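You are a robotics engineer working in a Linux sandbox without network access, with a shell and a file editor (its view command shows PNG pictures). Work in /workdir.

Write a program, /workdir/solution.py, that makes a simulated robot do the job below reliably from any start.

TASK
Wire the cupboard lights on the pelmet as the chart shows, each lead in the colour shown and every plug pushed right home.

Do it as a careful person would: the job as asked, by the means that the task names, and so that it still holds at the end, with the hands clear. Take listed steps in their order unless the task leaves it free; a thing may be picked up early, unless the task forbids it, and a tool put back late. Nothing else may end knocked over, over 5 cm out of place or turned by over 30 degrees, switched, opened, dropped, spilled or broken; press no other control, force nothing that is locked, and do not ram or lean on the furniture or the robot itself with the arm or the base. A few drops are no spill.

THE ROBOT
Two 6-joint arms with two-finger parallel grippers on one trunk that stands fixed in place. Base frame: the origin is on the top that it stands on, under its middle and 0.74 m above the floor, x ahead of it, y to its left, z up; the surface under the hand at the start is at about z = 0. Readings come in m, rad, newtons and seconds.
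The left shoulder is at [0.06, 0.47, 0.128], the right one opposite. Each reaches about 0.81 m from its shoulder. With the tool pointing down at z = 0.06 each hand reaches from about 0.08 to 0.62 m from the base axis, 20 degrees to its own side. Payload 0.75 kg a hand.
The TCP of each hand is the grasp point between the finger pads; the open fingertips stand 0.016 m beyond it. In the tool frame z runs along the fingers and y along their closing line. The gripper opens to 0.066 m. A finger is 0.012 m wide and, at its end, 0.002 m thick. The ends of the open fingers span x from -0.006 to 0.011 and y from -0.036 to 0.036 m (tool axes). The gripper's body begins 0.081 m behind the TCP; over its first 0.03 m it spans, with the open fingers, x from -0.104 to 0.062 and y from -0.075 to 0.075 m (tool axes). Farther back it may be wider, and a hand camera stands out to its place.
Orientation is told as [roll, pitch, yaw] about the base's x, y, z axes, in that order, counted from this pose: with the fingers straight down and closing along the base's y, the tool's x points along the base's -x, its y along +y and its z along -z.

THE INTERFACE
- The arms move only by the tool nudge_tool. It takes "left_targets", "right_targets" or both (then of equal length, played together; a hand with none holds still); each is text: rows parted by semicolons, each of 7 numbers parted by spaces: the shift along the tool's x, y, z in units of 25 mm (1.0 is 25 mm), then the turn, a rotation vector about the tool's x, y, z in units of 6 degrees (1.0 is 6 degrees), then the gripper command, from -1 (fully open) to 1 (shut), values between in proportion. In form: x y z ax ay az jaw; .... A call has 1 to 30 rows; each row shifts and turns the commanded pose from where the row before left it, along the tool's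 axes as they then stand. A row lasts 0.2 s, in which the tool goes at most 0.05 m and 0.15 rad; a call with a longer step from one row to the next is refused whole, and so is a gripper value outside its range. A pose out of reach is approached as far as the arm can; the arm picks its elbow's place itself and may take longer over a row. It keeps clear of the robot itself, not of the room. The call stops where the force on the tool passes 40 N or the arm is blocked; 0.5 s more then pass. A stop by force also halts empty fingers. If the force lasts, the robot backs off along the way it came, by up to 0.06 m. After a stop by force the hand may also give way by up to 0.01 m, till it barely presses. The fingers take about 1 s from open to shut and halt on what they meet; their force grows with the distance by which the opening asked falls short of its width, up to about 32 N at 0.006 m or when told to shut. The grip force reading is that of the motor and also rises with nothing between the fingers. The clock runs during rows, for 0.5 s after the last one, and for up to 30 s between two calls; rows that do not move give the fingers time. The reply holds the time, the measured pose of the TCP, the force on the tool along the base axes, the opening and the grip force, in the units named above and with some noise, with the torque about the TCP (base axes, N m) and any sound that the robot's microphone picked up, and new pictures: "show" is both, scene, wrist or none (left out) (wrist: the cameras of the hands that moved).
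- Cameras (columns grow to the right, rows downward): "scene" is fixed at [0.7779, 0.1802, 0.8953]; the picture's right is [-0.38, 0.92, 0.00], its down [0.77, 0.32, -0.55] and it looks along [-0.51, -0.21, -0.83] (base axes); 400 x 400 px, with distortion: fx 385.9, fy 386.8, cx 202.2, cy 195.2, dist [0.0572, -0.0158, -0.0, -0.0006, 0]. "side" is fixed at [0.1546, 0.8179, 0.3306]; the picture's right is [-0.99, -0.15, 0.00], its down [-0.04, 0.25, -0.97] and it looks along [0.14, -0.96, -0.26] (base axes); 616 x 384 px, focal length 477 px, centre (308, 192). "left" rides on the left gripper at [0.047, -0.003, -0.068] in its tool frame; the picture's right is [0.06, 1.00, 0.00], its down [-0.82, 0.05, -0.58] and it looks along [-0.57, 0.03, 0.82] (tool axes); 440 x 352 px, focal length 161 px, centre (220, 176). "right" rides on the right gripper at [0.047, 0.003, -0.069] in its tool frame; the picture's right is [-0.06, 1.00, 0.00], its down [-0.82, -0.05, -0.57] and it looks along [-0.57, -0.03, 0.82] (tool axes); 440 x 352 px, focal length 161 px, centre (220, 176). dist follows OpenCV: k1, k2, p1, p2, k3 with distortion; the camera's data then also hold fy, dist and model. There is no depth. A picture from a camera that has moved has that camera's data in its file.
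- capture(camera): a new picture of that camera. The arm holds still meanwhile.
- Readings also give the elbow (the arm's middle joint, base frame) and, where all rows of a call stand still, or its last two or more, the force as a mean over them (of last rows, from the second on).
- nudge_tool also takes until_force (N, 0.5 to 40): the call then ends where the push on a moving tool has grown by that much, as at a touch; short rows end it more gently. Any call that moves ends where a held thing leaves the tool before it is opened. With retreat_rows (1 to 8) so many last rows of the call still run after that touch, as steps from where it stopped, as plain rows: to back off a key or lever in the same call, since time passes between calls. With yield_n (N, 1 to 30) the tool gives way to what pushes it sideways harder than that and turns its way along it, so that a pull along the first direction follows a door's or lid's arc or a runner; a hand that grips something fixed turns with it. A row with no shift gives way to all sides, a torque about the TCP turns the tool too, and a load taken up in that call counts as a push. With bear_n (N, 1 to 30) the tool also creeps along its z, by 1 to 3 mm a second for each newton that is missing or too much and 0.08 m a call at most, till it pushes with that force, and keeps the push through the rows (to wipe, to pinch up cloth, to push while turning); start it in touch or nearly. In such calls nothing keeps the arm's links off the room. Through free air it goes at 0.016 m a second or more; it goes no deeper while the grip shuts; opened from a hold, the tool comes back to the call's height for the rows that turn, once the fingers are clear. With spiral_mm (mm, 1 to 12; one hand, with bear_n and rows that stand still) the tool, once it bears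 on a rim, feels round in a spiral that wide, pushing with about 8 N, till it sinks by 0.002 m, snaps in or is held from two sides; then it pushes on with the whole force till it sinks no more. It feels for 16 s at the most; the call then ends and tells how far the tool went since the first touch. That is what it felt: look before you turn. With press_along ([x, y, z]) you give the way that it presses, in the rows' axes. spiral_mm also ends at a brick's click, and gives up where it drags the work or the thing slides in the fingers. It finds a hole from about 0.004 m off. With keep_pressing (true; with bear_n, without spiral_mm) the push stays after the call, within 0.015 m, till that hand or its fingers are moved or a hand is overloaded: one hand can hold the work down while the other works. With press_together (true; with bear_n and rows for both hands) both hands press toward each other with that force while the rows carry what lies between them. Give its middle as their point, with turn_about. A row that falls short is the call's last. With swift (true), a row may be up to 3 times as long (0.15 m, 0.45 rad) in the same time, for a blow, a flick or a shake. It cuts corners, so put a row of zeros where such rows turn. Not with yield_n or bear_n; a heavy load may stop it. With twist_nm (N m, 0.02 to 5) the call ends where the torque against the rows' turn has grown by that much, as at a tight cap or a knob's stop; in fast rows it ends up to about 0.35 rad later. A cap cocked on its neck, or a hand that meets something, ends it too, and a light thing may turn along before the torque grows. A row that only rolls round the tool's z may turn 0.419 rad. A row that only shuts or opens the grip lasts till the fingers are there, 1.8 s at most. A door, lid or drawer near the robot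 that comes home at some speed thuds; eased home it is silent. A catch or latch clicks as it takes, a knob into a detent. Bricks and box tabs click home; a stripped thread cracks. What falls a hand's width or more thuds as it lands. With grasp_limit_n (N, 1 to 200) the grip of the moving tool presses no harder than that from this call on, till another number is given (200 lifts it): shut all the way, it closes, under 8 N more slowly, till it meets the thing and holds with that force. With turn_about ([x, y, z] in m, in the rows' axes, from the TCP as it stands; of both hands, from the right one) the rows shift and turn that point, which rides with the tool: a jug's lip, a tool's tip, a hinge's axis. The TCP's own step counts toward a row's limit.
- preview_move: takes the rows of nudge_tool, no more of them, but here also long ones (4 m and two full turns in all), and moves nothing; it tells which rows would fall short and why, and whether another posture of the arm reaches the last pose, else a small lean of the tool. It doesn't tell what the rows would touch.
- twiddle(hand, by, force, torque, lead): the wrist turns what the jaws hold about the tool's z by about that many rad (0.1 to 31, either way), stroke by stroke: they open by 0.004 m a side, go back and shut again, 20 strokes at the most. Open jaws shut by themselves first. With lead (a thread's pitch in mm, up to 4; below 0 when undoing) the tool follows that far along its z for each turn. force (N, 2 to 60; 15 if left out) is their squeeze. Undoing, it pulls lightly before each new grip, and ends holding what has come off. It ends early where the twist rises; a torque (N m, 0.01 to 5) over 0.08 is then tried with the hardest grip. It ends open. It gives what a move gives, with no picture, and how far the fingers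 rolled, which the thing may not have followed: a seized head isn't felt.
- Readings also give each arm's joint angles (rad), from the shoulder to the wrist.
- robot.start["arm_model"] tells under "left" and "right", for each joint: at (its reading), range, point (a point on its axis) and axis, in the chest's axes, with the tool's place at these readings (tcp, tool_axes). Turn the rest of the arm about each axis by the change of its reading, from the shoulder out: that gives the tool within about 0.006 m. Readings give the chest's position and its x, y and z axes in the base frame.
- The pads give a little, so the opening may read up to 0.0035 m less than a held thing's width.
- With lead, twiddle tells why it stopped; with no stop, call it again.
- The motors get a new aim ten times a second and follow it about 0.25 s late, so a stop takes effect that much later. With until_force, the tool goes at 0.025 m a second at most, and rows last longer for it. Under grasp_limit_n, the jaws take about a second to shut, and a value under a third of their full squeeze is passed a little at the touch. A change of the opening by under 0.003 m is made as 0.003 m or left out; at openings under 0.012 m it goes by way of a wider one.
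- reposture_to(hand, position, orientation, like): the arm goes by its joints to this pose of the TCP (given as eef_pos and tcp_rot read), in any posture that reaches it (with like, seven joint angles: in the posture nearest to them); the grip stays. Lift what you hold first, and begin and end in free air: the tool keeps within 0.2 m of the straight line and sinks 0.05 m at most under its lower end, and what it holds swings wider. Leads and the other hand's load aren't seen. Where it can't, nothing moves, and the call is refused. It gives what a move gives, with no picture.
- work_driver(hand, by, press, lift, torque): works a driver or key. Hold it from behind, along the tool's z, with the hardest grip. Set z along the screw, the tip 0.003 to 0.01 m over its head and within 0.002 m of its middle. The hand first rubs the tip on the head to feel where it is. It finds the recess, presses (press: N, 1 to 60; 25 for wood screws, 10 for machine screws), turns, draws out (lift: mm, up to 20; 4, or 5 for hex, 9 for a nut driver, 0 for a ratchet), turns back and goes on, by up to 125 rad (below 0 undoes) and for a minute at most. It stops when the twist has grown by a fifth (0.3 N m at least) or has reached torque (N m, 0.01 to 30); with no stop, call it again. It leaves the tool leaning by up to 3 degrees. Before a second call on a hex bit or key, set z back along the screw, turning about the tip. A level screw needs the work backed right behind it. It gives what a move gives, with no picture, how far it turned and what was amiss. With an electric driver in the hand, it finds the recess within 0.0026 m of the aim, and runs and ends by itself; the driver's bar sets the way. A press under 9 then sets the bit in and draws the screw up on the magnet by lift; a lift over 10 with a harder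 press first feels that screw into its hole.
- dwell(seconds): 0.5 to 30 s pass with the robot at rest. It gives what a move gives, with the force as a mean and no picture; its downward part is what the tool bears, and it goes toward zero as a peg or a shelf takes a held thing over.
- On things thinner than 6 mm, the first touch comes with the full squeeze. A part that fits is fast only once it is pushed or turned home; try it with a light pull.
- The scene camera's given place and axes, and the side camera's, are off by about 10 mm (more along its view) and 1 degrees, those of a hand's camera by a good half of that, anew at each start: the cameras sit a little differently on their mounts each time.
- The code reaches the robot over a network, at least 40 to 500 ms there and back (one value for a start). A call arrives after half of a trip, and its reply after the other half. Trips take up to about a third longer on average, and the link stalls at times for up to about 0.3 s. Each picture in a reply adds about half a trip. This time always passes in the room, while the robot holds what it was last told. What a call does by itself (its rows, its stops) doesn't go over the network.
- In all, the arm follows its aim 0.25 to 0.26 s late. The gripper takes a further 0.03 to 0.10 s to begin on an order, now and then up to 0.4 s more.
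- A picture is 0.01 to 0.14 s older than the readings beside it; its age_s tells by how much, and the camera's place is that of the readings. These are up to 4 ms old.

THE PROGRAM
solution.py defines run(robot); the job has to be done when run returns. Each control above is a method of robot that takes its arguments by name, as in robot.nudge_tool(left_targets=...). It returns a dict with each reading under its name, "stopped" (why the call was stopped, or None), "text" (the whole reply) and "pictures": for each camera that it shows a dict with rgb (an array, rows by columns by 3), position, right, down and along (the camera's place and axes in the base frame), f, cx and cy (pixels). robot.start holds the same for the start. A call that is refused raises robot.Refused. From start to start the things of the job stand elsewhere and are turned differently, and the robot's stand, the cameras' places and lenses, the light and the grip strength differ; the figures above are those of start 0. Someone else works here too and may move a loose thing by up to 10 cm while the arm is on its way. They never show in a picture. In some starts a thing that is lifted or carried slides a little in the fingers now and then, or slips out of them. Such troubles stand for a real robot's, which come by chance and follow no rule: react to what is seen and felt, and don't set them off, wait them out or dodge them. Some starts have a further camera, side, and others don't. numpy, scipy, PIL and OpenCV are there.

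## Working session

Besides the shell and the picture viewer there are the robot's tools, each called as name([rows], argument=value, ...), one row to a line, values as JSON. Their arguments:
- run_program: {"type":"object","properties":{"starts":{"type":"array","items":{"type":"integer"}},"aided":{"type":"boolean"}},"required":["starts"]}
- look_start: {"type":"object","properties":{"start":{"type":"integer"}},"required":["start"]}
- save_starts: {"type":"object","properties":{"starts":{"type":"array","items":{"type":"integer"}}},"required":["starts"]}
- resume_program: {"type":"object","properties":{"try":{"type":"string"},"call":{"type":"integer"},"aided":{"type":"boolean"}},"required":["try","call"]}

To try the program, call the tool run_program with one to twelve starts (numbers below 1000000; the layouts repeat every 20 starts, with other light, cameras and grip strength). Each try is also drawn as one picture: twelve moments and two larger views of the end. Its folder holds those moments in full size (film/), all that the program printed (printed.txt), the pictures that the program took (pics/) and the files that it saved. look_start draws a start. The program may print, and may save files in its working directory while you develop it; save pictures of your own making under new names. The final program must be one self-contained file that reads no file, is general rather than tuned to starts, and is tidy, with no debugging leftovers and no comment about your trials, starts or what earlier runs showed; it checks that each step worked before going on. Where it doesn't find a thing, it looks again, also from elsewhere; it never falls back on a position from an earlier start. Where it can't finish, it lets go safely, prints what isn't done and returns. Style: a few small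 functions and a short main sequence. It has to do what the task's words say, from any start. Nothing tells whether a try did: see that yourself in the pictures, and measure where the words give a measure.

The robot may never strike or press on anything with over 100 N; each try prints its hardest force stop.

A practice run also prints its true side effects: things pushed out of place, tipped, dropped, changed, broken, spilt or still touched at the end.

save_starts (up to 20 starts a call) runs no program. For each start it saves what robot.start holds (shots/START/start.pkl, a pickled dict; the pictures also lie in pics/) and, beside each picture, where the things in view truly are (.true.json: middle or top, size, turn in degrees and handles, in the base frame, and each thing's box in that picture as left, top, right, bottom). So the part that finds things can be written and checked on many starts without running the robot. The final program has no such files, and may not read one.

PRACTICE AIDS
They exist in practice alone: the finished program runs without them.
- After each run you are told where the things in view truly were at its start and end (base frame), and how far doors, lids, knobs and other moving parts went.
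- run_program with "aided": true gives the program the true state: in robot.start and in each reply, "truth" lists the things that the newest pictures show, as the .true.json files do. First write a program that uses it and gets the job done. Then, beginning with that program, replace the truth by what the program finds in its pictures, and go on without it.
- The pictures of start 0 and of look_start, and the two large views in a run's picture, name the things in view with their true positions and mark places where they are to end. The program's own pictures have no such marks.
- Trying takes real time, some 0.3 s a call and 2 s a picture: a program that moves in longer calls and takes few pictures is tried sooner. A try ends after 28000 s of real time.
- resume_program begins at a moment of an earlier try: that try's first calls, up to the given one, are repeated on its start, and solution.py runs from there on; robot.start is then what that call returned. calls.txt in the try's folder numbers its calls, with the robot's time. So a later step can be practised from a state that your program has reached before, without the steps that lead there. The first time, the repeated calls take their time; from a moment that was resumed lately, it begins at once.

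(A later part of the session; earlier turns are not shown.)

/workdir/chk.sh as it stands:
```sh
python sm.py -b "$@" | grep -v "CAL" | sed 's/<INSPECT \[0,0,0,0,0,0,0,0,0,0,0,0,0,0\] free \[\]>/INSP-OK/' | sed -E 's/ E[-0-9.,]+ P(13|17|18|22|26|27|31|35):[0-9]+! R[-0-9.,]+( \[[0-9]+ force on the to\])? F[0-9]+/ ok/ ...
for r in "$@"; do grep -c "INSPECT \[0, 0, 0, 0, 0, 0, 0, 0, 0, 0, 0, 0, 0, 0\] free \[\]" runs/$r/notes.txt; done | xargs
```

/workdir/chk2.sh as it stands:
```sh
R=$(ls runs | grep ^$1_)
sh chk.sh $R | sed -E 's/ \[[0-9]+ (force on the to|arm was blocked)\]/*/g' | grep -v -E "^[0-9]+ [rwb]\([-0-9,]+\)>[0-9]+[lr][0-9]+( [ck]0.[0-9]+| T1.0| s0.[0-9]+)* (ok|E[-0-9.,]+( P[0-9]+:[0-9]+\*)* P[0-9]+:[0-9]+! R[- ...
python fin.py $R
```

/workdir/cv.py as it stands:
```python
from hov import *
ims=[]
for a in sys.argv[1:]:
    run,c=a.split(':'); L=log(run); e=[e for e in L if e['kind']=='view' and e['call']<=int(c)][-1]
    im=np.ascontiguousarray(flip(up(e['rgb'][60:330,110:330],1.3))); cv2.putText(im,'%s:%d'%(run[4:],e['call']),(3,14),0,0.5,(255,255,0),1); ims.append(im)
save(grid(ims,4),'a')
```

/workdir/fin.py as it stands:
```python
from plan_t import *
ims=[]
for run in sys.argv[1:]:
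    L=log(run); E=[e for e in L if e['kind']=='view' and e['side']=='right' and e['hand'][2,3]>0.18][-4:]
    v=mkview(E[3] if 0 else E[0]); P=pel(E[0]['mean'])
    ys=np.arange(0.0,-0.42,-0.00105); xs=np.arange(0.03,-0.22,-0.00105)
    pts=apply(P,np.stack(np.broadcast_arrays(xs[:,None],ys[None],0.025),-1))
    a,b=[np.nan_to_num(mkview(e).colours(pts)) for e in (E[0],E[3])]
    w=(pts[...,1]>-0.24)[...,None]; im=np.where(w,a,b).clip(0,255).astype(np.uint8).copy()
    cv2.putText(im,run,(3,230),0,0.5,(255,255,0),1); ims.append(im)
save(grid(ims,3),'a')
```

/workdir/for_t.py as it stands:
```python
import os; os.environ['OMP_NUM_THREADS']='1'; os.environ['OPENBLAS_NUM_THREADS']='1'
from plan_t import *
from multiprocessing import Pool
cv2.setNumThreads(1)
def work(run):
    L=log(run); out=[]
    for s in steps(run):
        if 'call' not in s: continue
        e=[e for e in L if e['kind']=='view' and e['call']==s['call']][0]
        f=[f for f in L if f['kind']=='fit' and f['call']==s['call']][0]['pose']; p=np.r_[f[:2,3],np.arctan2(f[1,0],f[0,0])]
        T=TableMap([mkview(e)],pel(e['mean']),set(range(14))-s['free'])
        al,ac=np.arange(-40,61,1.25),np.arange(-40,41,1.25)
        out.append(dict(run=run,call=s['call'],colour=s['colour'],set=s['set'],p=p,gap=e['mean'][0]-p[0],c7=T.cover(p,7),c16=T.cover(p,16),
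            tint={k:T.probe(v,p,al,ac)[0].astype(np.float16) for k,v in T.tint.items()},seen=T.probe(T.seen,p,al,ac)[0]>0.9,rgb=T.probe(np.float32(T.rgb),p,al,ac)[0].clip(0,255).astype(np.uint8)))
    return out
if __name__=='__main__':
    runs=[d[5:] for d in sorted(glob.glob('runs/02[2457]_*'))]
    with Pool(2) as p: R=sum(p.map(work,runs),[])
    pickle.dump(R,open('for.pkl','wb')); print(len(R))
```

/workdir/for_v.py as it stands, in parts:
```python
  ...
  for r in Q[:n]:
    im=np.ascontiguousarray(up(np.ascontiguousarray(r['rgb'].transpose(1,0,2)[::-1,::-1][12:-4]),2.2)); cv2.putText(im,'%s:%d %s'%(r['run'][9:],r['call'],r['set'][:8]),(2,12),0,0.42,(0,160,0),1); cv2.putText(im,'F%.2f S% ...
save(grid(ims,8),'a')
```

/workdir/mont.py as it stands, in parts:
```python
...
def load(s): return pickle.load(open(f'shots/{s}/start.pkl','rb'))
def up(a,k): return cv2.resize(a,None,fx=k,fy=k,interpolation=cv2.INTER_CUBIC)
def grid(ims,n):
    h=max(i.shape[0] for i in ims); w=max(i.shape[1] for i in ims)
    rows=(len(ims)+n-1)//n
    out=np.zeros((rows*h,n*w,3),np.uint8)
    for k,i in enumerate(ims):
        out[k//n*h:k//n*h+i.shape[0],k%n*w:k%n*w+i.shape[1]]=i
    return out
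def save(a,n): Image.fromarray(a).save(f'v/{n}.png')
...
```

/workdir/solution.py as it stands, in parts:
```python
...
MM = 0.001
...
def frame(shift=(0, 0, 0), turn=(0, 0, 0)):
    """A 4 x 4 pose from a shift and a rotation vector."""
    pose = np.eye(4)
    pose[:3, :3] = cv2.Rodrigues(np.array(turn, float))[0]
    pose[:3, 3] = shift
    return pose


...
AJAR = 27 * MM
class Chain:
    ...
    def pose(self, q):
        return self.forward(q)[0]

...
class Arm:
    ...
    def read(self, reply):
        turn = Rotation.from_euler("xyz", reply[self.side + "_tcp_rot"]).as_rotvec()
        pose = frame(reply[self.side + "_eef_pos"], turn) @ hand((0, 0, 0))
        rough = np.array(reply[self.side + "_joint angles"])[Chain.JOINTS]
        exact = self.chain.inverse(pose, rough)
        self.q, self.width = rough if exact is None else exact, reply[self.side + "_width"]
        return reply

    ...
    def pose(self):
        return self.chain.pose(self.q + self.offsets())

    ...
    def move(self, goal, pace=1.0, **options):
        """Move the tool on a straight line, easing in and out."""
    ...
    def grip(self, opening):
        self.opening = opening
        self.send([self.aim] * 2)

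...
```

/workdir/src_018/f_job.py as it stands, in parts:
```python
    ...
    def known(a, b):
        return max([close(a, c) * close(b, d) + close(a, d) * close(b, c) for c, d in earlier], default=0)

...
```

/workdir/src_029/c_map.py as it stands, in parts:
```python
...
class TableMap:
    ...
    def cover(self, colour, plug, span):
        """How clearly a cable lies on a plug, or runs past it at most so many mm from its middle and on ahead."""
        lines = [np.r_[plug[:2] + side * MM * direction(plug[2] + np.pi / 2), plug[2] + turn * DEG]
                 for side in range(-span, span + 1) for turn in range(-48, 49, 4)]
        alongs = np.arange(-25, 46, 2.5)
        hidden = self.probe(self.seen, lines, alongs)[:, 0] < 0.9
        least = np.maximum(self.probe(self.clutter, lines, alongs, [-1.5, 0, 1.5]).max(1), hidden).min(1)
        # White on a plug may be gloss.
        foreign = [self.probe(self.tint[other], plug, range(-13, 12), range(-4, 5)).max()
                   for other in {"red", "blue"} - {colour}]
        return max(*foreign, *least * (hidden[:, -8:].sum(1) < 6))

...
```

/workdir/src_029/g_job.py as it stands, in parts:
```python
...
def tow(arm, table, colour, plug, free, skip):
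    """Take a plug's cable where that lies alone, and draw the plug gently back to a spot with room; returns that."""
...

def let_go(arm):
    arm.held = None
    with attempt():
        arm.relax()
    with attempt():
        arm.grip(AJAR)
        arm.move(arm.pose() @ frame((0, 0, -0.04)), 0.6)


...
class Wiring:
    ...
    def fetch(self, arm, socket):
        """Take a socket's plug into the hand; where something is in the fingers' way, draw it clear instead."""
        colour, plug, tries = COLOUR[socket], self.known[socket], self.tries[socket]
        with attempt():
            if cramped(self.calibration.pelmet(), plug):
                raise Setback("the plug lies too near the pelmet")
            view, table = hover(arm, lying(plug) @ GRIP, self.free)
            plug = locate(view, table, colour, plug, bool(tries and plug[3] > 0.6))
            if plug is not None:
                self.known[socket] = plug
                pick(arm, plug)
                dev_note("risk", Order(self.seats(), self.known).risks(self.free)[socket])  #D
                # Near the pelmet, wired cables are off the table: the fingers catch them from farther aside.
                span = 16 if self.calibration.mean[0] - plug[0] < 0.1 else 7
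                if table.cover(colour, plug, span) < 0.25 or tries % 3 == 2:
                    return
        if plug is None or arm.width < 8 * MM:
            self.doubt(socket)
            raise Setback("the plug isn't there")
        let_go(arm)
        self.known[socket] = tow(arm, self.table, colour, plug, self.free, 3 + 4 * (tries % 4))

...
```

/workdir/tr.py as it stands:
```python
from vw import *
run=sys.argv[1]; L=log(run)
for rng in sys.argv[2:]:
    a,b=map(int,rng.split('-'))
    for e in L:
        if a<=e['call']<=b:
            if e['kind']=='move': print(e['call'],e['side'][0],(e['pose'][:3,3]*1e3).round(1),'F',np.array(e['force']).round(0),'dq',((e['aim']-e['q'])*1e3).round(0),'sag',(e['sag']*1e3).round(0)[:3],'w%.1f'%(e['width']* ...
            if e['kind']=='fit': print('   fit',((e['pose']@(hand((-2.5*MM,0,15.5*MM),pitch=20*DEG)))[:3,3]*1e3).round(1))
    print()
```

```bash
cd /workdir && python - <<'E'
import re
p='src/c_map.py'; s=open(p).read()
s=s.replace("plug, range(-13, 12), range(-4, 5))","plug, range(-6, 12), range(-4, 5))")
open(p,'w').write(s)
p='src/g_job.py'; s=open(p).read()
s=s.replace('''def let_go(arm):
    arm.held = None''','''def let_go(arm, opening=AJAR):
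    arm.held = None''')
s=s.replace('''        arm.grip(AJAR)
        arm.move(arm.pose() @ frame((0, 0, -0.04)), 0.6)''','''        arm.grip(opening)
        arm.move(arm.pose() @ frame((0, 0, -0.04)), 0.6)''')
s=s.replace('''        let_go(arm)
        self.known[socket] = tow(''','''        # Fingers that open wide inside a loop of cable would lift it.
        let_go(arm, min(arm.width + 7 * MM, AJAR))
        self.known[socket] = tow(''')
open(p,'w').write(s)
E
diff -r src src_029; python build.py && wc -l solution.py && python -c "import solution"
```

```text
diff -r src/c_map.py src_029/c_map.py
98c98
<         foreign = [self.probe(self.tint[other], plug, range(-6, 12), range(-4, 5)).max()
---
>         foreign = [self.probe(self.tint[other], plug, range(-13, 12), range(-4, 5)).max()
diff -r src/g_job.py src_029/g_job.py
129c129
< def let_go(arm, opening=AJAR):
---
> def let_go(arm):
134c134
<         arm.grip(opening)
---
>         arm.grip(AJAR)
313,314c313
<         # Fingers that open wide inside a loop of cable would lift it.
<         let_go(arm, min(arm.width + 7 * MM, AJAR))
---
>         let_go(arm)
1162 lines
1162 solution.py
```

run_program(starts=[213,233,219,239,208,228,212,201])

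```text
start 213: the program ran to its end; ended at 1175 s after 573 calls; force stops 13, the hardest at 40 N; side effects: none; picture: runs/030_start213/film.png
truly, at the start (base frame, m): red lead middle [0.26, 0.395, 0.003]; red plug middle [0.373, 0.355, 0.007], turned -123.0 degrees; red plug middle [0.343, 0.309, 0.007], turned -122.0 degrees; blue lead middle [0.299, 0.265, 0.003]; blue plug middle [0.417, 0.296, 0.007], turned -86.0 degrees; blue plug middle [0.417, 0.239, 0.007], turned -89.0 degrees; red lead middle [0.305, 0.137, 0.003]; red plug middle [0.418, 0.173, 0.007], turned -86.0 degrees; red plug middle [0.422, 0.118, 0.007], turned -86.0 degrees; white lead middle [0.281, 0.019, 0.003]; white plug middle [0.402, 0.016, 0.007], turned -105.0 degrees; white plug middle [0.388, -0.038, 0.007], turned -105.0 degrees; white lead middle [0.222, -0.075, 0.003]; white plug middle [0.343, -0.082, 0.007], turned -107.0 degrees; white plug middle [0.326, -0.136, 0.007], turned -107.0 degrees; blue lead middle [0.21, -0.223, 0.003]
truly, at the end (base frame, m): red lead middle [0.337, 0.275, 0.015]; red plug middle [0.452, 0.314, 0.034], turned -90.0 degrees; red plug middle [0.451, 0.248, 0.033], turned -90.0 degrees; blue lead middle [0.338, 0.109, 0.017]; blue plug middle [0.454, 0.146, 0.034], turned -90.0 degrees; blue plug middle [0.454, 0.083, 0.034], turned -90.0 degrees; red lead middle [0.348, 0.102, 0.017]; red plug middle [0.452, 0.212, 0.034], turned -90.0 degrees; red plug middle [0.452, -0.004, 0.034], turned -90.0 degrees; white lead middle [0.338, 0.007, 0.016]; white plug middle [0.454, 0.047, 0.034], turned -90.0 degrees; white plug middle [0.454, -0.04, 0.034], turned -90.0 degrees; white lead middle [0.338, -0.117,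 0.016]; white plug middle [0.454, -0.076, 0.034], turned -90.0 degrees; white plug middle [0.454, -0.163, 0.034], turned -90.0 degrees; blue lead middle [0.338, -0.225, 0.015]
calls 573 robot s 1175 real s 1600

start 233: the program ran to its end; ended at 1252 s after 569 calls; force stops 9, the hardest at 40 N; side effects: none; picture: runs/030_start233/film.png
truly, at the start (base frame, m): red lead middle [0.26, 0.395, 0.003]; red plug middle [0.373, 0.355, 0.007], turned -123.0 degrees; red plug middle [0.343, 0.309, 0.007], turned -122.0 degrees; blue lead middle [0.299, 0.265, 0.003]; blue plug middle [0.417, 0.296, 0.007], turned -86.0 degrees; blue plug middle [0.417, 0.239, 0.007], turned -89.0 degrees; red lead middle [0.305, 0.137, 0.003]; red plug middle [0.418, 0.173, 0.007], turned -86.0 degrees; red plug middle [0.422, 0.118, 0.007], turned -86.0 degrees; white lead middle [0.281, 0.019, 0.003]; white plug middle [0.402, 0.016, 0.007], turned -105.0 degrees; white plug middle [0.388, -0.038, 0.007], turned -105.0 degrees; white lead middle [0.222, -0.075, 0.003]; white plug middle [0.343, -0.082, 0.007], turned -107.0 degrees; white plug middle [0.326, -0.136, 0.007], turned -107.0 degrees; blue lead middle [0.21, -0.223, 0.003]
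truly, at the end (base frame, m): red lead middle [0.338, 0.275, 0.016]; red plug middle [0.452, 0.314, 0.034], turned -90.0 degrees; red plug middle [0.452, 0.248, 0.034], turned -90.0 degrees; blue lead middle [0.337, 0.108, 0.017]; blue plug middle [0.454, 0.146, 0.034], turned -90.0 degrees; blue plug middle [0.454, 0.083, 0.034], turned -90.0 degrees; red lead middle [0.348, 0.102, 0.016]; red plug middle [0.452, 0.212, 0.034], turned -90.0 degrees; red plug middle [0.452, -0.004, 0.034], turned -90.0 degrees; white lead middle [0.338, 0.007, 0.016]; white plug middle [0.454, 0.047, 0.034], turned -90.0 degrees; white plug middle [0.454, -0.04, 0.034], turned -90.0 degrees; white lead middle [0.338, -0.117, 0.016]; white plug middle [0.454, -0.076, 0.034], turned -90.0 degrees; white plug middle [0.454, -0.163, 0.034], turned -90.0 degrees; blue lead middle [0.338, -0.225, 0.015]
calls 569 robot s 1252 real s 1677

start 219: the program ran to its end; ended at 1546 s after 734 calls; force stops 13, the hardest at 47 N; side effects: none; picture: runs/030_start219/film.png
truly, at the start (base frame, m): red lead middle [0.114, 0.221, 0.004]; red plug middle [0.214, 0.287, 0.007], turned -70.0 degrees; red plug middle [0.232, 0.234, 0.007], turned -70.0 degrees; blue lead middle [0.194, 0.21, 0.003]; blue plug middle [0.304, 0.261, 0.007], turned -78.0 degrees; blue plug middle [0.316, 0.207, 0.007], turned -78.0 degrees; red lead middle [0.167, 0.122, 0.003]; red plug middle [0.287, 0.155, 0.007], turned -83.0 degrees; red plug middle [0.278, 0.099, 0.007], turned -84.0 degrees; white lead middle [0.158, 0.047, 0.003]; white plug middle [0.273, 0.036, 0.007], turned -111.0 degrees; white plug middle [0.266, -0.017, 0.007], turned -111.0 degrees; white lead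 middle [0.117, -0.126, 0.003]; white plug middle [0.23, -0.081, 0.007], turned -81.0 degrees; white plug middle [0.238, -0.136, 0.007], turned -81.0 degrees; blue lead middle [0.099, -0.241, 0.004]
truly, at the end (base frame, m): red lead middle [0.24, 0.279, 0.017]; red plug middle [0.352, 0.314, 0.034], turned -90.0 degrees; red plug middle [0.352, 0.248, 0.034], turned -90.0 degrees; blue lead middle [0.237, 0.119, 0.016]; blue plug middle [0.354, 0.146, 0.034], turned -90.0 degrees; blue plug middle [0.354, 0.083, 0.034], turned -90.0 degrees; red lead middle [0.248, 0.104, 0.016]; red plug middle [0.352, 0.212, 0.034], turned -90.0 degrees; red plug middle [0.352, -0.004, 0.034], turned -90.0 degrees; white lead middle [0.238, 0.007, 0.016]; white plug middle [0.354, 0.047, 0.034], turned -90.0 degrees; white plug middle [0.354, -0.04, 0.034], turned -90.0 degrees; white lead middle [0.238, -0.124, 0.016]; white plug middle [0.354, -0.076, 0.034], turned -90.0 degrees; white plug middle [0.354, -0.163, 0.034], turned -90.0 degrees; blue lead middle [0.237, -0.235, 0.015]
calls 732 robot s 1546 real s 2024

start 239: the program ran to its end; ended at 1373 s after 758 calls; force stops 9, the hardest at 40 N; side effects: none; picture: runs/030_start239/film.png
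truly, at the start (base frame, m): red lead middle [0.114, 0.221, 0.004]; red plug middle [0.214, 0.287, 0.007], turned -70.0 degrees; red plug middle [0.232, 0.234, 0.007], turned -70.0 degrees; blue lead middle [0.194, 0.21, 0.003]; blue plug middle [0.304, 0.261, 0.007], turned -78.0 degrees; blue plug middle [0.316, 0.207, 0.007], turned -78.0 degrees; red lead middle [0.167, 0.122, 0.003]; red plug middle [0.287, 0.155, 0.007], turned -83.0 degrees; red plug middle [0.278, 0.099, 0.007], turned -84.0 degrees; white lead middle [0.158, 0.047, 0.003]; white plug middle [0.273, 0.036, 0.007], turned -111.0 degrees; white plug middle [0.266, -0.017, 0.007], turned -111.0 degrees; white lead middle [0.117, -0.126, 0.003]; white plug middle [0.23, -0.081, 0.007], turned -81.0 degrees; white plug middle [0.238, -0.136, 0.007], turned -81.0 degrees; blue lead middle [0.099, -0.241, 0.004]
truly, at the end (base frame, m): red lead middle [0.239, 0.279, 0.017]; red plug middle [0.352, 0.314, 0.034], turned -90.0 degrees; red plug middle [0.352, 0.248, 0.034], turned -90.0 degrees; blue lead middle [0.238, 0.118, 0.016]; blue plug middle [0.354, 0.146, 0.034], turned -90.0 degrees; blue plug middle [0.354, 0.083, 0.034], turned -90.0 degrees; red lead middle [0.248, 0.105, 0.015]; red plug middle [0.352, 0.212, 0.034], turned -89.0 degrees; red plug middle [0.352, -0.004, 0.034], turned -90.0 degrees; white lead middle [0.238, 0.007, 0.016]; white plug middle [0.354, 0.047, 0.034], turned -90.0 degrees; white plug middle [0.354, -0.04, 0.034], turned -90.0 degrees; white lead middle [0.238, -0.123, 0.014]; white plug middle [0.354, -0.076, 0.034], turned -90.0 degrees; white plug middle [0.354, -0.163, 0.034], turned -90.0 degrees; blue lead middle [0.31, -0.158, 0.027]
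calls 758 robot s 1373 real s 2526

start 208: the program ran to its end; ended at 1509 s after 668 calls; force stops 10, the hardest at 43 N; side effects: none; picture: runs/030_start208/film.png
truly, at the start (base frame, m): red lead middle [0.193, 0.296, 0.003]; red plug middle [0.311, 0.313, 0.007], turned -96.0 degrees; red plug middle [0.306, 0.257, 0.007], turned -96.0 degrees; blue lead middle [0.162, 0.095, 0.003]; blue plug middle [0.278, 0.121, 0.007], turned -90.0 degrees; blue plug middle [0.282, 0.063, 0.007], turned -90.0 degrees; red lead middle [0.238, 0.043, 0.003]; red plug middle [0.343, 0.087, 0.007], turned -88.0 degrees; red plug middle [0.362, 0.032, 0.007], turned -82.0 degrees; white lead middle [0.233, -0.058, 0.003]; white plug middle [0.359, -0.048, 0.007], turned -93.0 degrees; white plug middle [0.339, -0.101, 0.007], turned -97.0 degrees; white lead middle [0.237, -0.145, 0.003]; white plug middle [0.353, -0.151, 0.007], turned -107.0 degrees; white plug middle [0.346, -0.207, 0.007], turned -110.0 degrees; blue lead middle [0.205, -0.268, 0.003]
truly, at the end (base frame, m): red lead middle [0.288, 0.225, 0.016]; red plug middle [0.402, 0.264, 0.034], turned -90.0 degrees; red plug middle [0.402, 0.198, 0.034], turned -90.0 degrees; blue lead middle [0.296, 0.068, 0.018]; blue plug middle [0.404, 0.096, 0.034], turned -90.0 degrees; blue plug middle [0.404, 0.033, 0.034], turned -90.0 degrees; red lead middle [0.298, 0.055, 0.016]; red plug middle [0.402, 0.162, 0.034], turned -90.0 degrees; red plug middle [0.402, -0.054, 0.034], turned -90.0 degrees; white lead middle [0.288, -0.044, 0.015]; white plug middle [0.404, -0.003, 0.034], turned -90.0 degrees; white plug middle [0.404, -0.09, 0.034], turned -90.0 degrees; white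 lead middle [0.288, -0.166, 0.015]; white plug middle [0.404, -0.126, 0.034], turned -90.0 degrees; white plug middle [0.404, -0.213, 0.034], turned -90.0 degrees; blue lead middle [0.288, -0.286, 0.021]
calls 668 robot s 1509 real s 1945

start 228: the program ran to its end; ended at 1416 s after 687 calls; force stops 13, the hardest at 40 N; side effects: none; picture: runs/030_start228/film.png
truly, at the start (base frame, m): red lead middle [0.193, 0.296, 0.003]; red plug middle [0.311, 0.313, 0.007], turned -96.0 degrees; red plug middle [0.306, 0.257, 0.007], turned -96.0 degrees; blue lead middle [0.162, 0.095, 0.003]; blue plug middle [0.278, 0.121, 0.007], turned -90.0 degrees; blue plug middle [0.282, 0.063, 0.007], turned -90.0 degrees; red lead middle [0.238, 0.043, 0.003]; red plug middle [0.343, 0.087, 0.007], turned -88.0 degrees; red plug middle [0.362, 0.032, 0.007], turned -82.0 degrees; white lead middle [0.233, -0.058, 0.003]; white plug middle [0.359, -0.048, 0.007], turned -93.0 degrees; white plug middle [0.339, -0.101, 0.007], turned -97.0 degrees; white lead middle [0.237, -0.145, 0.003]; white plug middle [0.353, -0.151, 0.007], turned -107.0 degrees; white plug middle [0.346, -0.207, 0.007], turned -110.0 degrees; blue lead middle [0.205, -0.268, 0.003]
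truly, at the end (base frame, m): red lead middle [0.288, 0.225, 0.016]; red plug middle [0.402, 0.264, 0.034], turned -90.0 degrees; red plug middle [0.402, 0.198, 0.034], turned -90.0 degrees; blue lead middle [0.291, 0.061, 0.017]; blue plug middle [0.404, 0.096, 0.034], turned -90.0 degrees; blue plug middle [0.404, 0.033, 0.034], turned -90.0 degrees; red lead middle [0.298, 0.055, 0.017]; red plug middle [0.402, 0.162, 0.034], turned -90.0 degrees; red plug middle [0.402, -0.054, 0.034], turned -90.0 degrees; white lead middle [0.288, -0.043, 0.015]; white plug middle [0.404, -0.003, 0.034], turned -90.0 degrees; white plug middle [0.404, -0.09, 0.034], turned -90.0 degrees; white lead middle [0.288, -0.165, 0.015]; white plug middle [0.404, -0.126, 0.034], turned -90.0 degrees; white plug middle [0.404, -0.213, 0.034], turned -90.0 degrees; blue lead middle [0.296, -0.29, 0.014]
calls 687 robot s 1416 real s 1967

start 212: the program ran to its end; ended at 1085 s after 571 calls; force stops 10, the hardest at 41 N; side effects: none; picture: runs/030_start212/film.png
truly, at the start (base frame, m): red lead middle [0.11, 0.301, 0.004]; red plug middle [0.197, 0.369, 0.007], turned -76.0 degrees; red plug middle [0.241, 0.308, 0.007], turned -72.0 degrees; blue lead middle [0.162, 0.251, 0.003]; blue plug middle [0.29, 0.241, 0.007], turned -110.0 degrees; blue plug middle [0.254, 0.175, 0.007], turned -107.0 degrees; red lead middle [0.24, 0.184, 0.003]; red plug middle [0.358, 0.184, 0.007], turned -106.0 degrees; red plug middle [0.346, 0.129, 0.007], turned -104.0 degrees; white lead middle [0.232, 0.038, 0.003]; white plug middle [0.353, 0.031, 0.007], turned -106.0 degrees; white plug middle [0.338, -0.022, 0.007], turned -106.0 degrees; white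 lead middle [0.214, -0.103, 0.003]; white plug middle [0.333, -0.081, 0.007], turned -93.0 degrees; white plug middle [0.331, -0.137, 0.007], turned -93.0 degrees; blue lead middle [0.213, -0.229, 0.003]
truly, at the end (base frame, m): red lead middle [0.288, 0.275, 0.016]; red plug middle [0.402, 0.314, 0.034], turned -90.0 degrees; red plug middle [0.402, 0.248, 0.034], turned -90.0 degrees; blue lead middle [0.288, 0.105, 0.016]; blue plug middle [0.404, 0.146, 0.034], turned -90.0 degrees; blue plug middle [0.404, 0.083, 0.034], turned -90.0 degrees; red lead middle [0.298, 0.103, 0.017]; red plug middle [0.402, 0.212, 0.034], turned -90.0 degrees; red plug middle [0.402, -0.004, 0.034], turned -90.0 degrees; white lead middle [0.288, 0.007, 0.016]; white plug middle [0.404, 0.047, 0.034], turned -90.0 degrees; white plug middle [0.404, -0.04, 0.034], turned -90.0 degrees; white lead middle [0.288, -0.124, 0.016]; white plug middle [0.404, -0.076, 0.034], turned -90.0 degrees; white plug middle [0.404, -0.163, 0.034], turned -90.0 degrees; blue lead middle [0.288, -0.227, 0.015]
calls 571 robot s 1085 real s 1546

start 201: the program ran to its end; ended at 1066 s after 568 calls; force stops 9, the hardest at 40 N; side effects: none; picture: runs/030_start201/film.png
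truly, at the start (base frame, m): red lead middle [0.181, 0.303, 0.003]; red plug middle [0.273, 0.379, 0.007], turned -64.0 degrees; red plug middle [0.297, 0.329, 0.007], turned -64.0 degrees; blue lead middle [0.096, 0.204, 0.004]; blue plug middle [0.207, 0.253, 0.007], turned -79.0 degrees; blue plug middle [0.217, 0.198, 0.007], turned -79.0 degrees; red lead middle [0.167, 0.165, 0.003]; red plug middle [0.284, 0.141, 0.007], turned -115.0 degrees; red plug middle [0.26, 0.09, 0.007], turned -115.0 degrees; white lead middle [0.161, -0.036, 0.003]; white plug middle [0.274, 0.009, 0.007], turned -82.0 degrees; white plug middle [0.282, -0.046, 0.007], turned -82.0 degrees; white lead middle [0.176, -0.159, 0.003]; white plug middle [0.288, -0.11, 0.007], turned -79.0 degrees; white plug middle [0.297, -0.165, 0.007], turned -80.0 degrees; blue lead middle [0.103, -0.23, 0.003]
truly, at the end (base frame, m): red lead middle [0.238, 0.275, 0.016]; red plug middle [0.352, 0.314, 0.034], turned -90.0 degrees; red plug middle [0.352, 0.248, 0.034], turned -90.0 degrees; blue lead middle [0.237, 0.108, 0.017]; blue plug middle [0.354, 0.146, 0.034], turned -90.0 degrees; blue plug middle [0.354, 0.083, 0.034], turned -90.0 degrees; red lead middle [0.248, 0.102, 0.016]; red plug middle [0.352, 0.212, 0.034], turned -90.0 degrees; red plug middle [0.352, -0.004, 0.034], turned -90.0 degrees; white lead middle [0.238, 0.007, 0.015]; white plug middle [0.354, 0.047, 0.034], turned -90.0 degrees; white plug middle [0.354, -0.04, 0.034], turned -90.0 degrees; white lead middle [0.238, -0.117, 0.016]; white plug middle [0.354, -0.076, 0.034], turned -90.0 degrees; white plug middle [0.354, -0.163, 0.034], turned -90.0 degrees; blue lead middle [0.238, -0.238, 0.015]
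calls 568 robot s 1066 real s 1508
```

```bash
cd /workdir && cp -r src src_030 && sh chk2.sh 030 | cut -c1-260
```

```text
== 030_start201
== 030_start208
359 b(271,124,18)>3l0 c0.49 k1.15 <375 tow 243,105,229,144,48> [375 another cable i]
387 b(289,135,36)>3l0 c0.46 k1.28 <402 tow 215,71,186,94,18> w2.3
424 w(246,-290,-12)>9r0 c0.42 <439 tow 187,-275,186,-251,15> w1.0
495 w(221,-335,-48)>13r0 H1.09:-2,-0,-1,7° ok
== 030_start212
== 030_start213
== 030_start219
364 r(278,172,-12)>1l0 c0.57 k0.79 <378 tow 172,194,130,184,15> w1.3
504 w(209,-297,-36)>9r0 c0.49 <518 tow 146,-266,136,-232,16> w1.7
539 w(174,-369,-18)>13r0 [544 row 1 steps far] [547 the cable can't]
559 w(175,-369,-18)>13r0 [564 row 1 steps far] [567 the cable can't]
579 w(139,-224,12)>9r0 c0.40 k0.76 <595 tow 90,-236,130,-275,15> w1.3
658 w(181,-364,-78)>13r0 L1,2,4 L2,3,3 ok INSP-OK
== 030_start228
48 w(365,-45,0)>5r0 E1.6,2,-1 P7:1 E1.6,1,2 P7:1 E2.9,-0,-1 P17:11* P22:11* P26:16! R1.9,0.2,-0.9* F16
379 b(271,124,18)>3l0 c0.45 k1.15 <393 tow 240,105,228,144,39> [393 another cable i]
405 b(285,131,30)>3l0 c0.44 k1.27 <419 tow 218,82,195,110,16> w2.7
440 w(244,-289,-12)>9r0 c0.38 <454 tow 187,-276,186,-251,15> w1.6
== 030_start233
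504 w(269,-350,-72)>13r0 T0.6 ok INSP-OK
== 030_start239
368 r(278,177,0)>1l0 c0.59 k0.79 <382 tow 173,194,131,184,19> w1.5
505 w(199,-289,-18)>9r0 w13.4 E-0.2,-3,-4 P7:-0 E0.9,-2,-5 P7:1 E0.2,-2,-5 P7:0 E-0.2,-2,-2 P7:0 E0.4,-2,-5 P7:0 E0.5,-2,1 P7:1 [564 doesn't go in]
582 w(264,-295,-18)>9r0 H1.17:3,0,0,0° E2.1,-3,-4 P13:2 E0.5,-3,-2 P7:1 E-0.5,-2,-4 P7:1 E0.3,-2,-1 P7:1 E-0.6,-3,-7 P7:-0 E0.5,-2,-0 P7:1 [642 doesn't go in]
660 w(265,-311,-18)>9r0 w13.2 H1.19:6,-0,1,-2° ok
1 1 1 1 1 1 1 1
```

View /workdir/v/a.png

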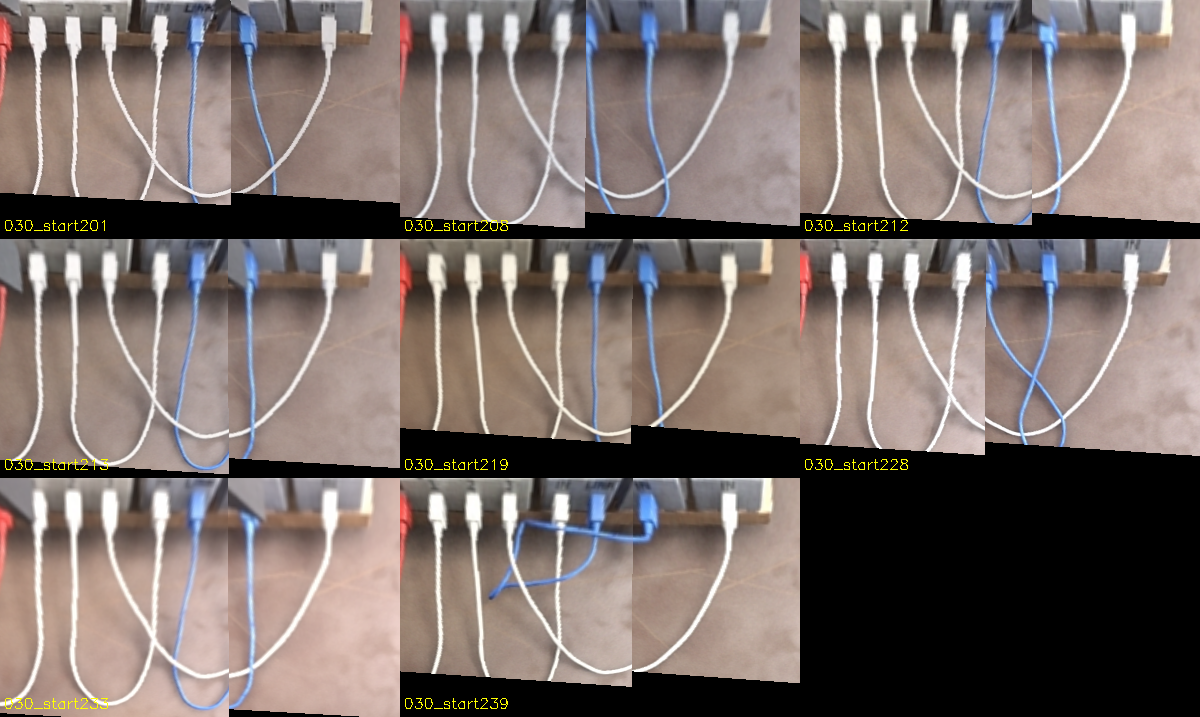

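```bash
cd /workdir && python sm.py 030_start239 | tail -8 | cut -c1-200; grep -n -E "hover|width|risk" runs/030_start239/notes.txt | tail -12; python cv.py 030_start239:508 030_start239:518 030_start239:522 030_start239:585 030_start239:596 030_start239:663 030_start239:674 030_start219:507; python tr.py 030_start239 508-524
```

```text
368 r(278,177,0)>1l0 c0.59 k0.79 <382 tow 173,194,131,184,19> w1.5
401 r(180,160,-60)>1l0 k0.93 E3.8,-0,-1 P17:11! R2.6,-0.8,-2.3 [423 force on the to] F11
436 b(177,-268,24)>12r0 E3.8,-0,-1 P17:15! R1.7,-0.8,-1.8 F16
470 b(247,-212,-12)>11r0 E3.5,-0,-0 P17:15! R1.9,-0.9,-0.8 [492 arm was blocked] F15
505 w(199,-289,-18)>9r0 w13.4 E-0.2,-3,-4 P7:-0 E0.9,-2,-5 P7:1 E0.2,-2,-5 P7:0 E-0.2,-2,-2 P7:0 E0.4,-2,-5 P7:0 E0.5,-2,1 P7:1 [564 doesn't go in]
582 w(264,-295,-18)>9r0 H1.17:3,0,0,0° E2.1,-3,-4 P13:2 E0.5,-3,-2 P7:1 E-0.5,-2,-4 P7:1 E0.3,-2,-1 P7:1 E-0.6,-3,-7 P7:-0 E0.5,-2,-0 P7:1 [642 doesn't go in]
660 w(265,-311,-18)>9r0 w13.2 H1.19:6,-0,1,-2° E3.5,-2,-2 P13:7! R-6.0,-2.1,-4.4 F10
695 w(188,-359,-78)>13r0 E2.0,0,-1 P22:16! R2.8,-1.1,-0.1 F15 <INSPECT [0,0,0,0,0,0,0,0,0,0,0,0,0,0] free []>
321:508 hover 1.0803556442260742 0.16012676
324:512 width 0.0134
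325:512 risk 0.07646081818652811
351:585 hover 1.1636568307876587 0.15130356
354:589 width 0.0121
355:589 risk 0.10100375823410204
382:663 hover 1.1580966711044312 0.048609696
387:669 width 0.0132
388:669 risk 0.009293355852554712
402:698 hover 1.06328284740448 0.09809789
405:702 width 0.0119
406:702 risk 9.052258845261883e-07
508 r [ 195.  -287.8   63. ] F [-1.  1.  3.] dq [ -3.   3.   1. -10.  -5.   6.] sag [-0. -8. -6.] w49.7
   fit [ 198.1 -290.6   22. ]
509 r [ 198.5 -290.    36. ] F [-0.  1.  4.] dq [ 1.  1.  1. -8.  1.  9.] sag [-0. -8. -6.] w26.8
510 r [ 199.9 -289.4   26.4] F [-1. -3.  1.] dq [ 2. -1. -8. -1.  1.  4.] sag [ 2. -8. -5.] w26.8
511 r [ 198.  -289.5   22.4] F [-1. -3.  0.] dq [ 2.  1. -9. -2. -1.  2.] sag [ 2. -9. -4.] w26.8
512 r [ 198.8 -288.5   22.8] F [-1. -3.  8.] dq [ 1. -1. -5.  1. -3.  1.] sag [ 1. -8. -3.] w13.4
513 r [ 201.7 -289.9   98. ] F [ 5.  3. -8.] dq [  6. -21. -16.  15.  15.   7.] sag [ 1. -8. -3.] w13.6
514 r [ 320.7 -122.8   93.3] F [ -5. -13.  -2.] dq [ 21.  -9. -22.   1. -10.  -9.] sag [  1. -10.  -6.] w13.4
515 r [ 318.3 -115.5   48.7] F [-1. -4.  3.] dq [14. -4. -5. -4. -8.  1.] sag [  4. -13.  -9.] w13.4
516 r [ 317.8 -115.4   47.9] F [ 0. -2.  3.] dq [12. -6. -5. -3. -8.  0.] sag [  7. -13. -11.] w13.4
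   fit [ 320.4 -114.7   47.1]
517 r [ 327.  -115.    47.8] F [ -4. -10.   2.] dq [ 12.  -7. -18.  -8. -11.  -3.] sag [  7. -13. -11.] w13.4
518 r [ 327.  -114.9   47.6] F [-4. -9.  2.] dq [ 11.  -7. -17.  -8. -11.  -4.] sag [ 10. -14. -11.] w13.4
   fit [ 329.  -114.    46.6]
519 r [ 334.6 -113.9   48.6] F [-4. -9.  2.] dq [ 16.  -9. -15.   0. -16.  -7.] sag [ 10. -14. -11.] w13.4
520 r [ 334.3 -114.1   47.2] F [ -5. -14.   2.] dq [ 18.  -7. -23.   2. -15. -12.] sag [ 13. -16.  -9.] w13.4
521 r [ 335.6 -113.1   45.3] F [-12. -19.   2.] dq [  8.  -9. -27.  -8. -25. -12.] sag [ 14. -15. -12.] w13.4
522 r [ 335.7 -114.3   41.6] F [-11.  -5.   1.] dq [-38. -22. -13. -18. -18.  -7.] sag [ 14. -15. -12.] w13.6
523 r [ 335.9 -115.2   41.6] F [-2. -5.  0.] dq [ 15. -15. -13.  -2.  -7.  -9.] sag [ 14. -15. -12.] w13.4
524 r [ 321.4 -115.4   40.8] F [ 4.  4. -1.] dq [ 16. -28.  -2.   3. -13.   1.] sag [ 14. -15. -12.] w13.2
```

View /workdir/v/a.png

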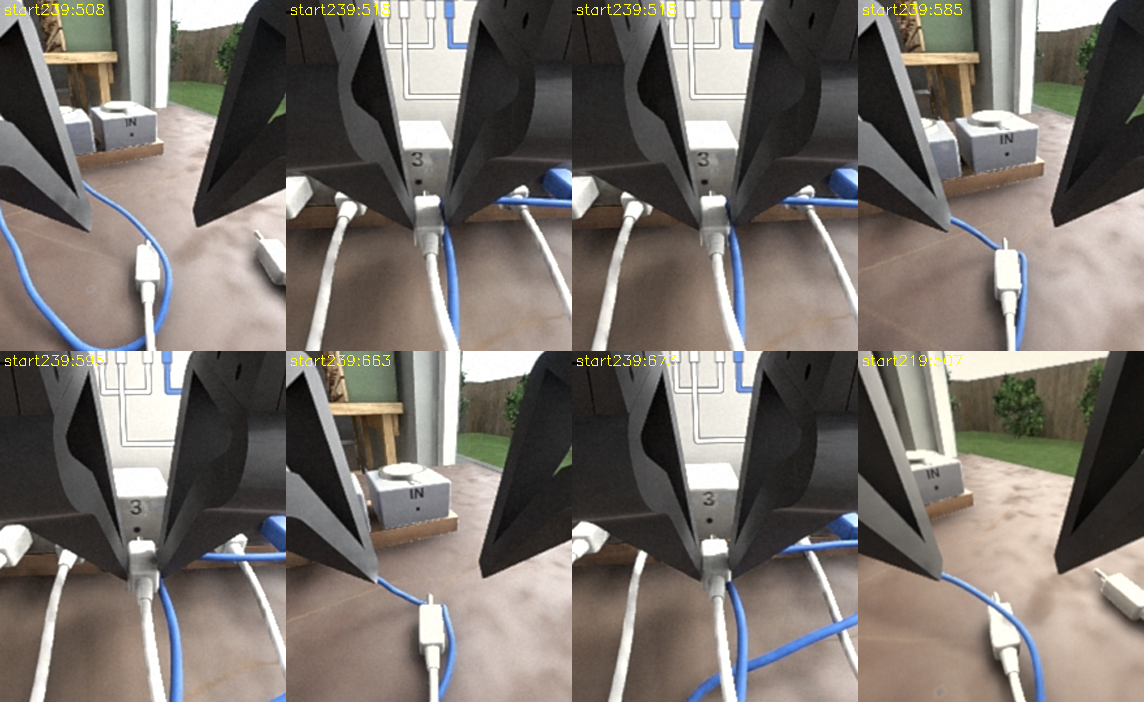

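```bash
cd /workdir && python sm.py $(ls runs | grep -E "^0(1[5-9]|2[0-9]|3[0-9])_") 2>/dev/null | awk '/^==/{r=$2} / w1[0-9]\.[0-9]/{print r, substr($0,1,190)}' | grep -v "^019" | tail -50; python - <<'E'
import glob,numpy as np
W=[]
for f in glob.glob('/workdir/runs/0[23][245790]_*/notes.txt'):
    if '020_' in f: continue
    for l in open(f):
        w=l.split()
        if len(w)==3 and w[1]=='width' and float(w[2])>0.008: W.append(round(float(w[2])*1e3,1))
print(dict(zip(*np.unique(W,return_counts=True))))
E
```

```text
018_start0 108 w(390,-157,-6)>8r0 w12.4 E3.2,-1,-0 P23:14! R0.7,-0.6,-0.3
018_start2 469 b(326,-122,-6)>11r0 w13.0 E1.4,3,-1 P7:1 E0.9,-0,-2 P31:10! R-3.8,-1.5,-1.5
018_start5 432 b(175,-128,54)>11r0 w12.3 E3.2,0,-0 P18:13! R-0.1,-0.6,0.7 <466 nothing found> <482 nothing found> <498 nothing found>
020_start28 587 b(323,110,18)>3l0 T1.0 c0.58 w13.2 H0.99:2,-0,0,6° E0.8,-2,-1 P7:2 [605 force on the to] P13:16 [606 held thing left] P18:22 [607 arm was blocked] P23:22 [608 arm was blocked] P27:22 [60
021_start40 335 r(372,118,54)>2l0 w12.9 E2.4,-3,-0 P27:13! R3.0,-0.6,-0.4
021_start40 433 w(349,-106,0)>7r0 w12.5 H1.11:-6,1,-0,6° E-16.0,18,-4 P7:2 E1.0,4,-0 P27:14 [464 force on the to] P31:13 [465 force on the to] P35:13 H1.11:-2,-0,-0,-5° E5.6,-1,-2 P23:11 [477 force on t
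021_start40 655 w(339,-229,-30)>10r0 c0.22 w14.1 [663 wrong thing] <666 tow 302,-197,258,-199> w3.0 [675 wrong thing]
021_start55 219 r(314,64,12)>2l0 c0.52 <222 side 301,103> w12.3
021_start55 271 r(316,8,6)>6r5 c0.47 <274 side 308,49> w13.2
021_start55 674 b(383,250,60)>3l0 c0.43 <677 side 382,290> w13.4
021_start59 160 r(191,161,0)>1l0 c0.43 w12.5 E3.2,-0,-0 P18:11! R1.5,0.5,-0.9
021_start59 899 b(253,150,12)>4l0 c0.22 w12.5 E-0.2,-1,-1 P27:10 [922 force on the to] P31:10 [923 force on the to] P35:10 E-0.5,-1,1 P27:10 [936 force on the to] P31:10 [937 force on the to] P35:15 [93
024_start73 503 w(274,-285,-6)>9r0 w12.5 H1.06:4,0,-0,-3° E1.5,0,-1 P26:10 [525 force on the to] P31:10 [526 force on the to] P35:14! R0.7,-0.6,-1.7 [528 force on the to] F14
025_start80 486 r(365,141,30)>1l0 c0.55 w12.9 k1.24 <500 tow 250,123,250,151,15> w2.4
{np.float64(11.7): np.int64(105), np.float64(11.8): np.int64(392), np.float64(11.9): np.int64(277), np.float64(12.0): np.int64(164), np.float64(12.1): np.int64(33), np.float64(12.2): np.int64(2), np.float64(12.4): np.int64(1), np.float64(12.5): np.int64(1), np.float64(12.6): np.int64(1), np.float64(12.9): np.int64(2), np.float64(13.2): np.int64(1), np.float64(13.3): np.int64(2), np.float64(13.4): np.int64(1)}
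```

```bash
cd /workdir && cat hov.py | head -40; sed -i "s/T.cover(p,7)/T.cover(s['colour'],p,7)/; s/T.cover(p,16)/T.cover(s['colour'],p,16)/; s#runs/02\[2457\]_\*'))#runs/02[24579]_*')+glob.glob('runs/03*'))#" for_t.py && time python for_t.py
```

```text
from vw import *
import re,time
def nums(s): return [float(x) for x in re.findall(r'-?\d+\.?\d*(?:e-?\d+)?',s)]
def steps(run):
    out=[]; free=set(range(14))
    for l in open(f'runs/{run}/notes.txt'):
        w=l.split()
        if len(w)<2: continue
        if w[0]=='STEP': n=nums(l); cur=dict(colour=w[1],plug=np.array(n[:4]),socket=int(n[4]),free=set(free),side=w[-2],set=''); out.append(cur)
        elif w[1]=='fit' and w[2]=='table': cur['call']=int(w[0]); cur['T']=float(w[3])
        elif w[1]=='relaxed': free.discard(cur['socket'])
        elif w[1]=='SETBACK': cur['set']=' '.join(w[2:])[:25]
    return out
def pel(m): return frame((m[0],m[1],0),(0,0,m[2]))
if __name__=='__main__':
  R=[]
  for run in sys.argv[1:]:
    L=log(run)
    for s in steps(run):
        if 'call' not in s: continue
        e=[e for e in L if e['kind']=='view' and e['call']==s['call']][0]
        T=TableMap([mkview(e)],pel(e['mean']),set(range(14))-s['free'])
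        P=[p for p in T.plugs(s['colour']) if np.linalg.norm(p[:2]-s['plug'][:2])<0.02]
        p=P[0] if P else np.r_[s['plug'][:3],0]
        im=crop(L,s['call'],2,40,55,False).copy(); c=T.crowding(p)
        cv2.putText(im,'%s s%.2f c%.2f'%(run[9:],p[3],c),(3,212),0,0.42,(255,255,0),1)
        d=(p[:2]-s['plug'][:2])@direction(np.array([p[2],p[2]+np.pi/2])).T
        R.append((c,p[3],im,d,p[2]-s['plug'][2],s['T']))
  pickle.dump(R,open('hov.pkl','wb'))
1004
real	1m29.945s
user	2m37.015s
sys	0m4.788s
```

```bash
cd /workdir && cat > for_w.py <<'E'
from mont import *
R=pickle.load(open('for.pkl','rb')); al,ac=np.arange(-40,61,1.25),np.arange(-40,41,1.25)
for r in R:
    t={k:np.float32(v) for k,v in r['tint'].items()}; fo=np.max([t[k] for k in ('red','blue') if k!=r['colour']],0)
    r['F']=fo[abs(ac)<=13][:,(al>=-6)&(al<=11)].max(); r['G']=fo[abs(ac)<=10][:,(al>=-6)&(al<=11)].max(); r['c']=r['c16'] if r['gap']<0.1 else r['c7']
ims=[]
Q=sorted([r for r in R if r['c']<0.25],key=lambda r:-r['F'])
for r in Q[:24]:
    im=np.ascontiguousarray(up(np.ascontiguousarray(r['rgb'].transpose(1,0,2)[::-1,::-1][12:-4]),3)); cv2.putText(im,'%s:%d %s'%(r['run'][9:],r['call'],r['set'][:14]),(2,12),0,0.42,(0,160,0),1); cv2.putText(im,'F%.2f G%.2f c%.2f %d'%(r['F'],r['G'],r['c'],r['gap']*1e3),(2,188),0,0.42,(0,0,0),1); ims.append(im)
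save(grid(ims,6),'a')
E
python for_w.py
```

```text
(no output)
```

View /workdir/v/a.png

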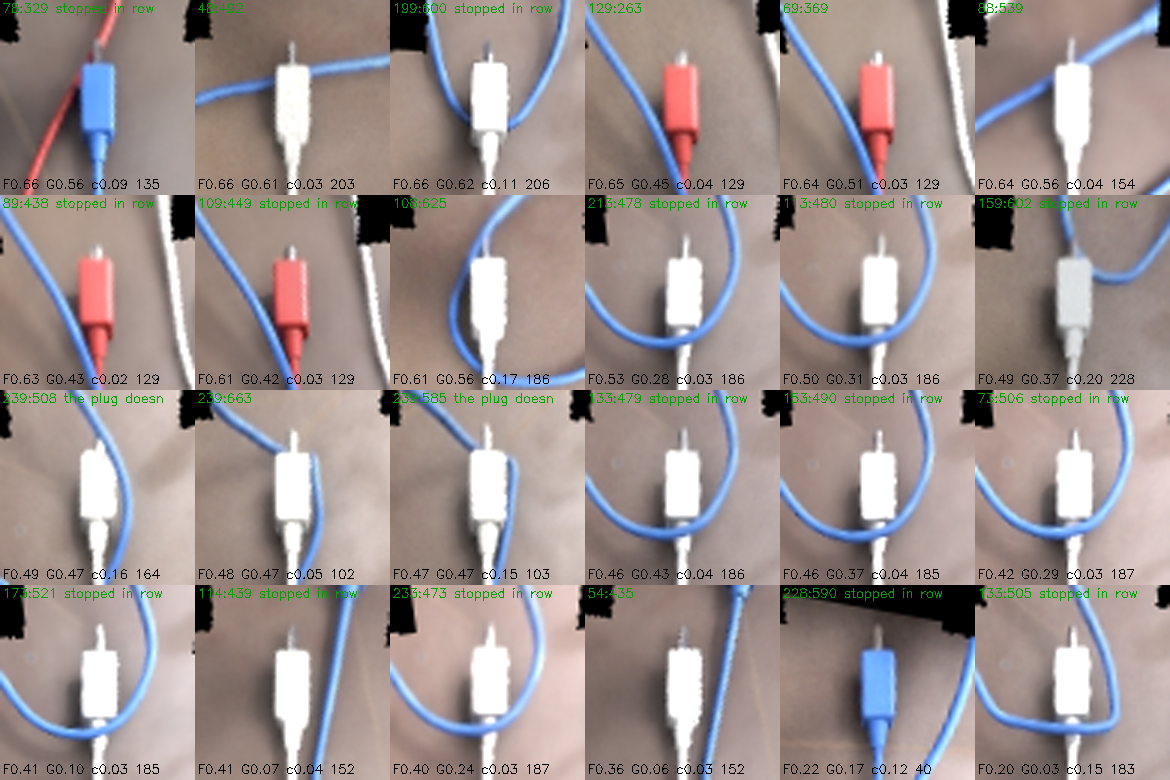

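```bash
cd /workdir && python - <<'E'
p='src/g_job.py'; s=open(p).read()
s=s.replace('''                if table.cover(colour, plug, span) < 0.25 or tries % 3 == 2:
''','''                alone = arm.width < 12.5 * MM and table.cover(colour, plug, span) < 0.25
                if alone or tries % 3 == 2:
''')
open(p,'w').write(s)
E
grep -l "pop" runs/*/notes.txt; grep -h -o "heard: [a-zA-Z ,]*" runs/*/notes.txt | sort | uniq -c; grep -H INSPECT runs/*/notes.txt | grep -v "\[0, 0, 0, 0, 0, 0, 0, 0, 0, 0, 0, 0, 0, 0\] free \[\]" | cut -c1-160
```

```text
runs/020_start23/notes.txt
runs/020_start25/notes.txt
runs/020_start29/notes.txt
runs/020_start35/notes.txt
runs/022_start69/notes.txt
runs/024_start79/notes.txt
      6 heard: pop
   1260 heard: snap
runs/022_start69/notes.txt:431 INSPECT [0, 0, 6, 0, 7, 9, 10, 0, 0, 6, 0, 0, 0, 2] free [2, 5, 6, 9, 13]
runs/024_start78/notes.txt:568 INSPECT [1, 0, 0, 0, 0, 0, 0, 0, 0, 0, 0, 0, 0, 0] free []
runs/024_start79/notes.txt:563 INSPECT [0, 0, 0, 0, 0, 0, 0, 0, 0, 6, 0, 0, 4, 2] free [9, 13]
```

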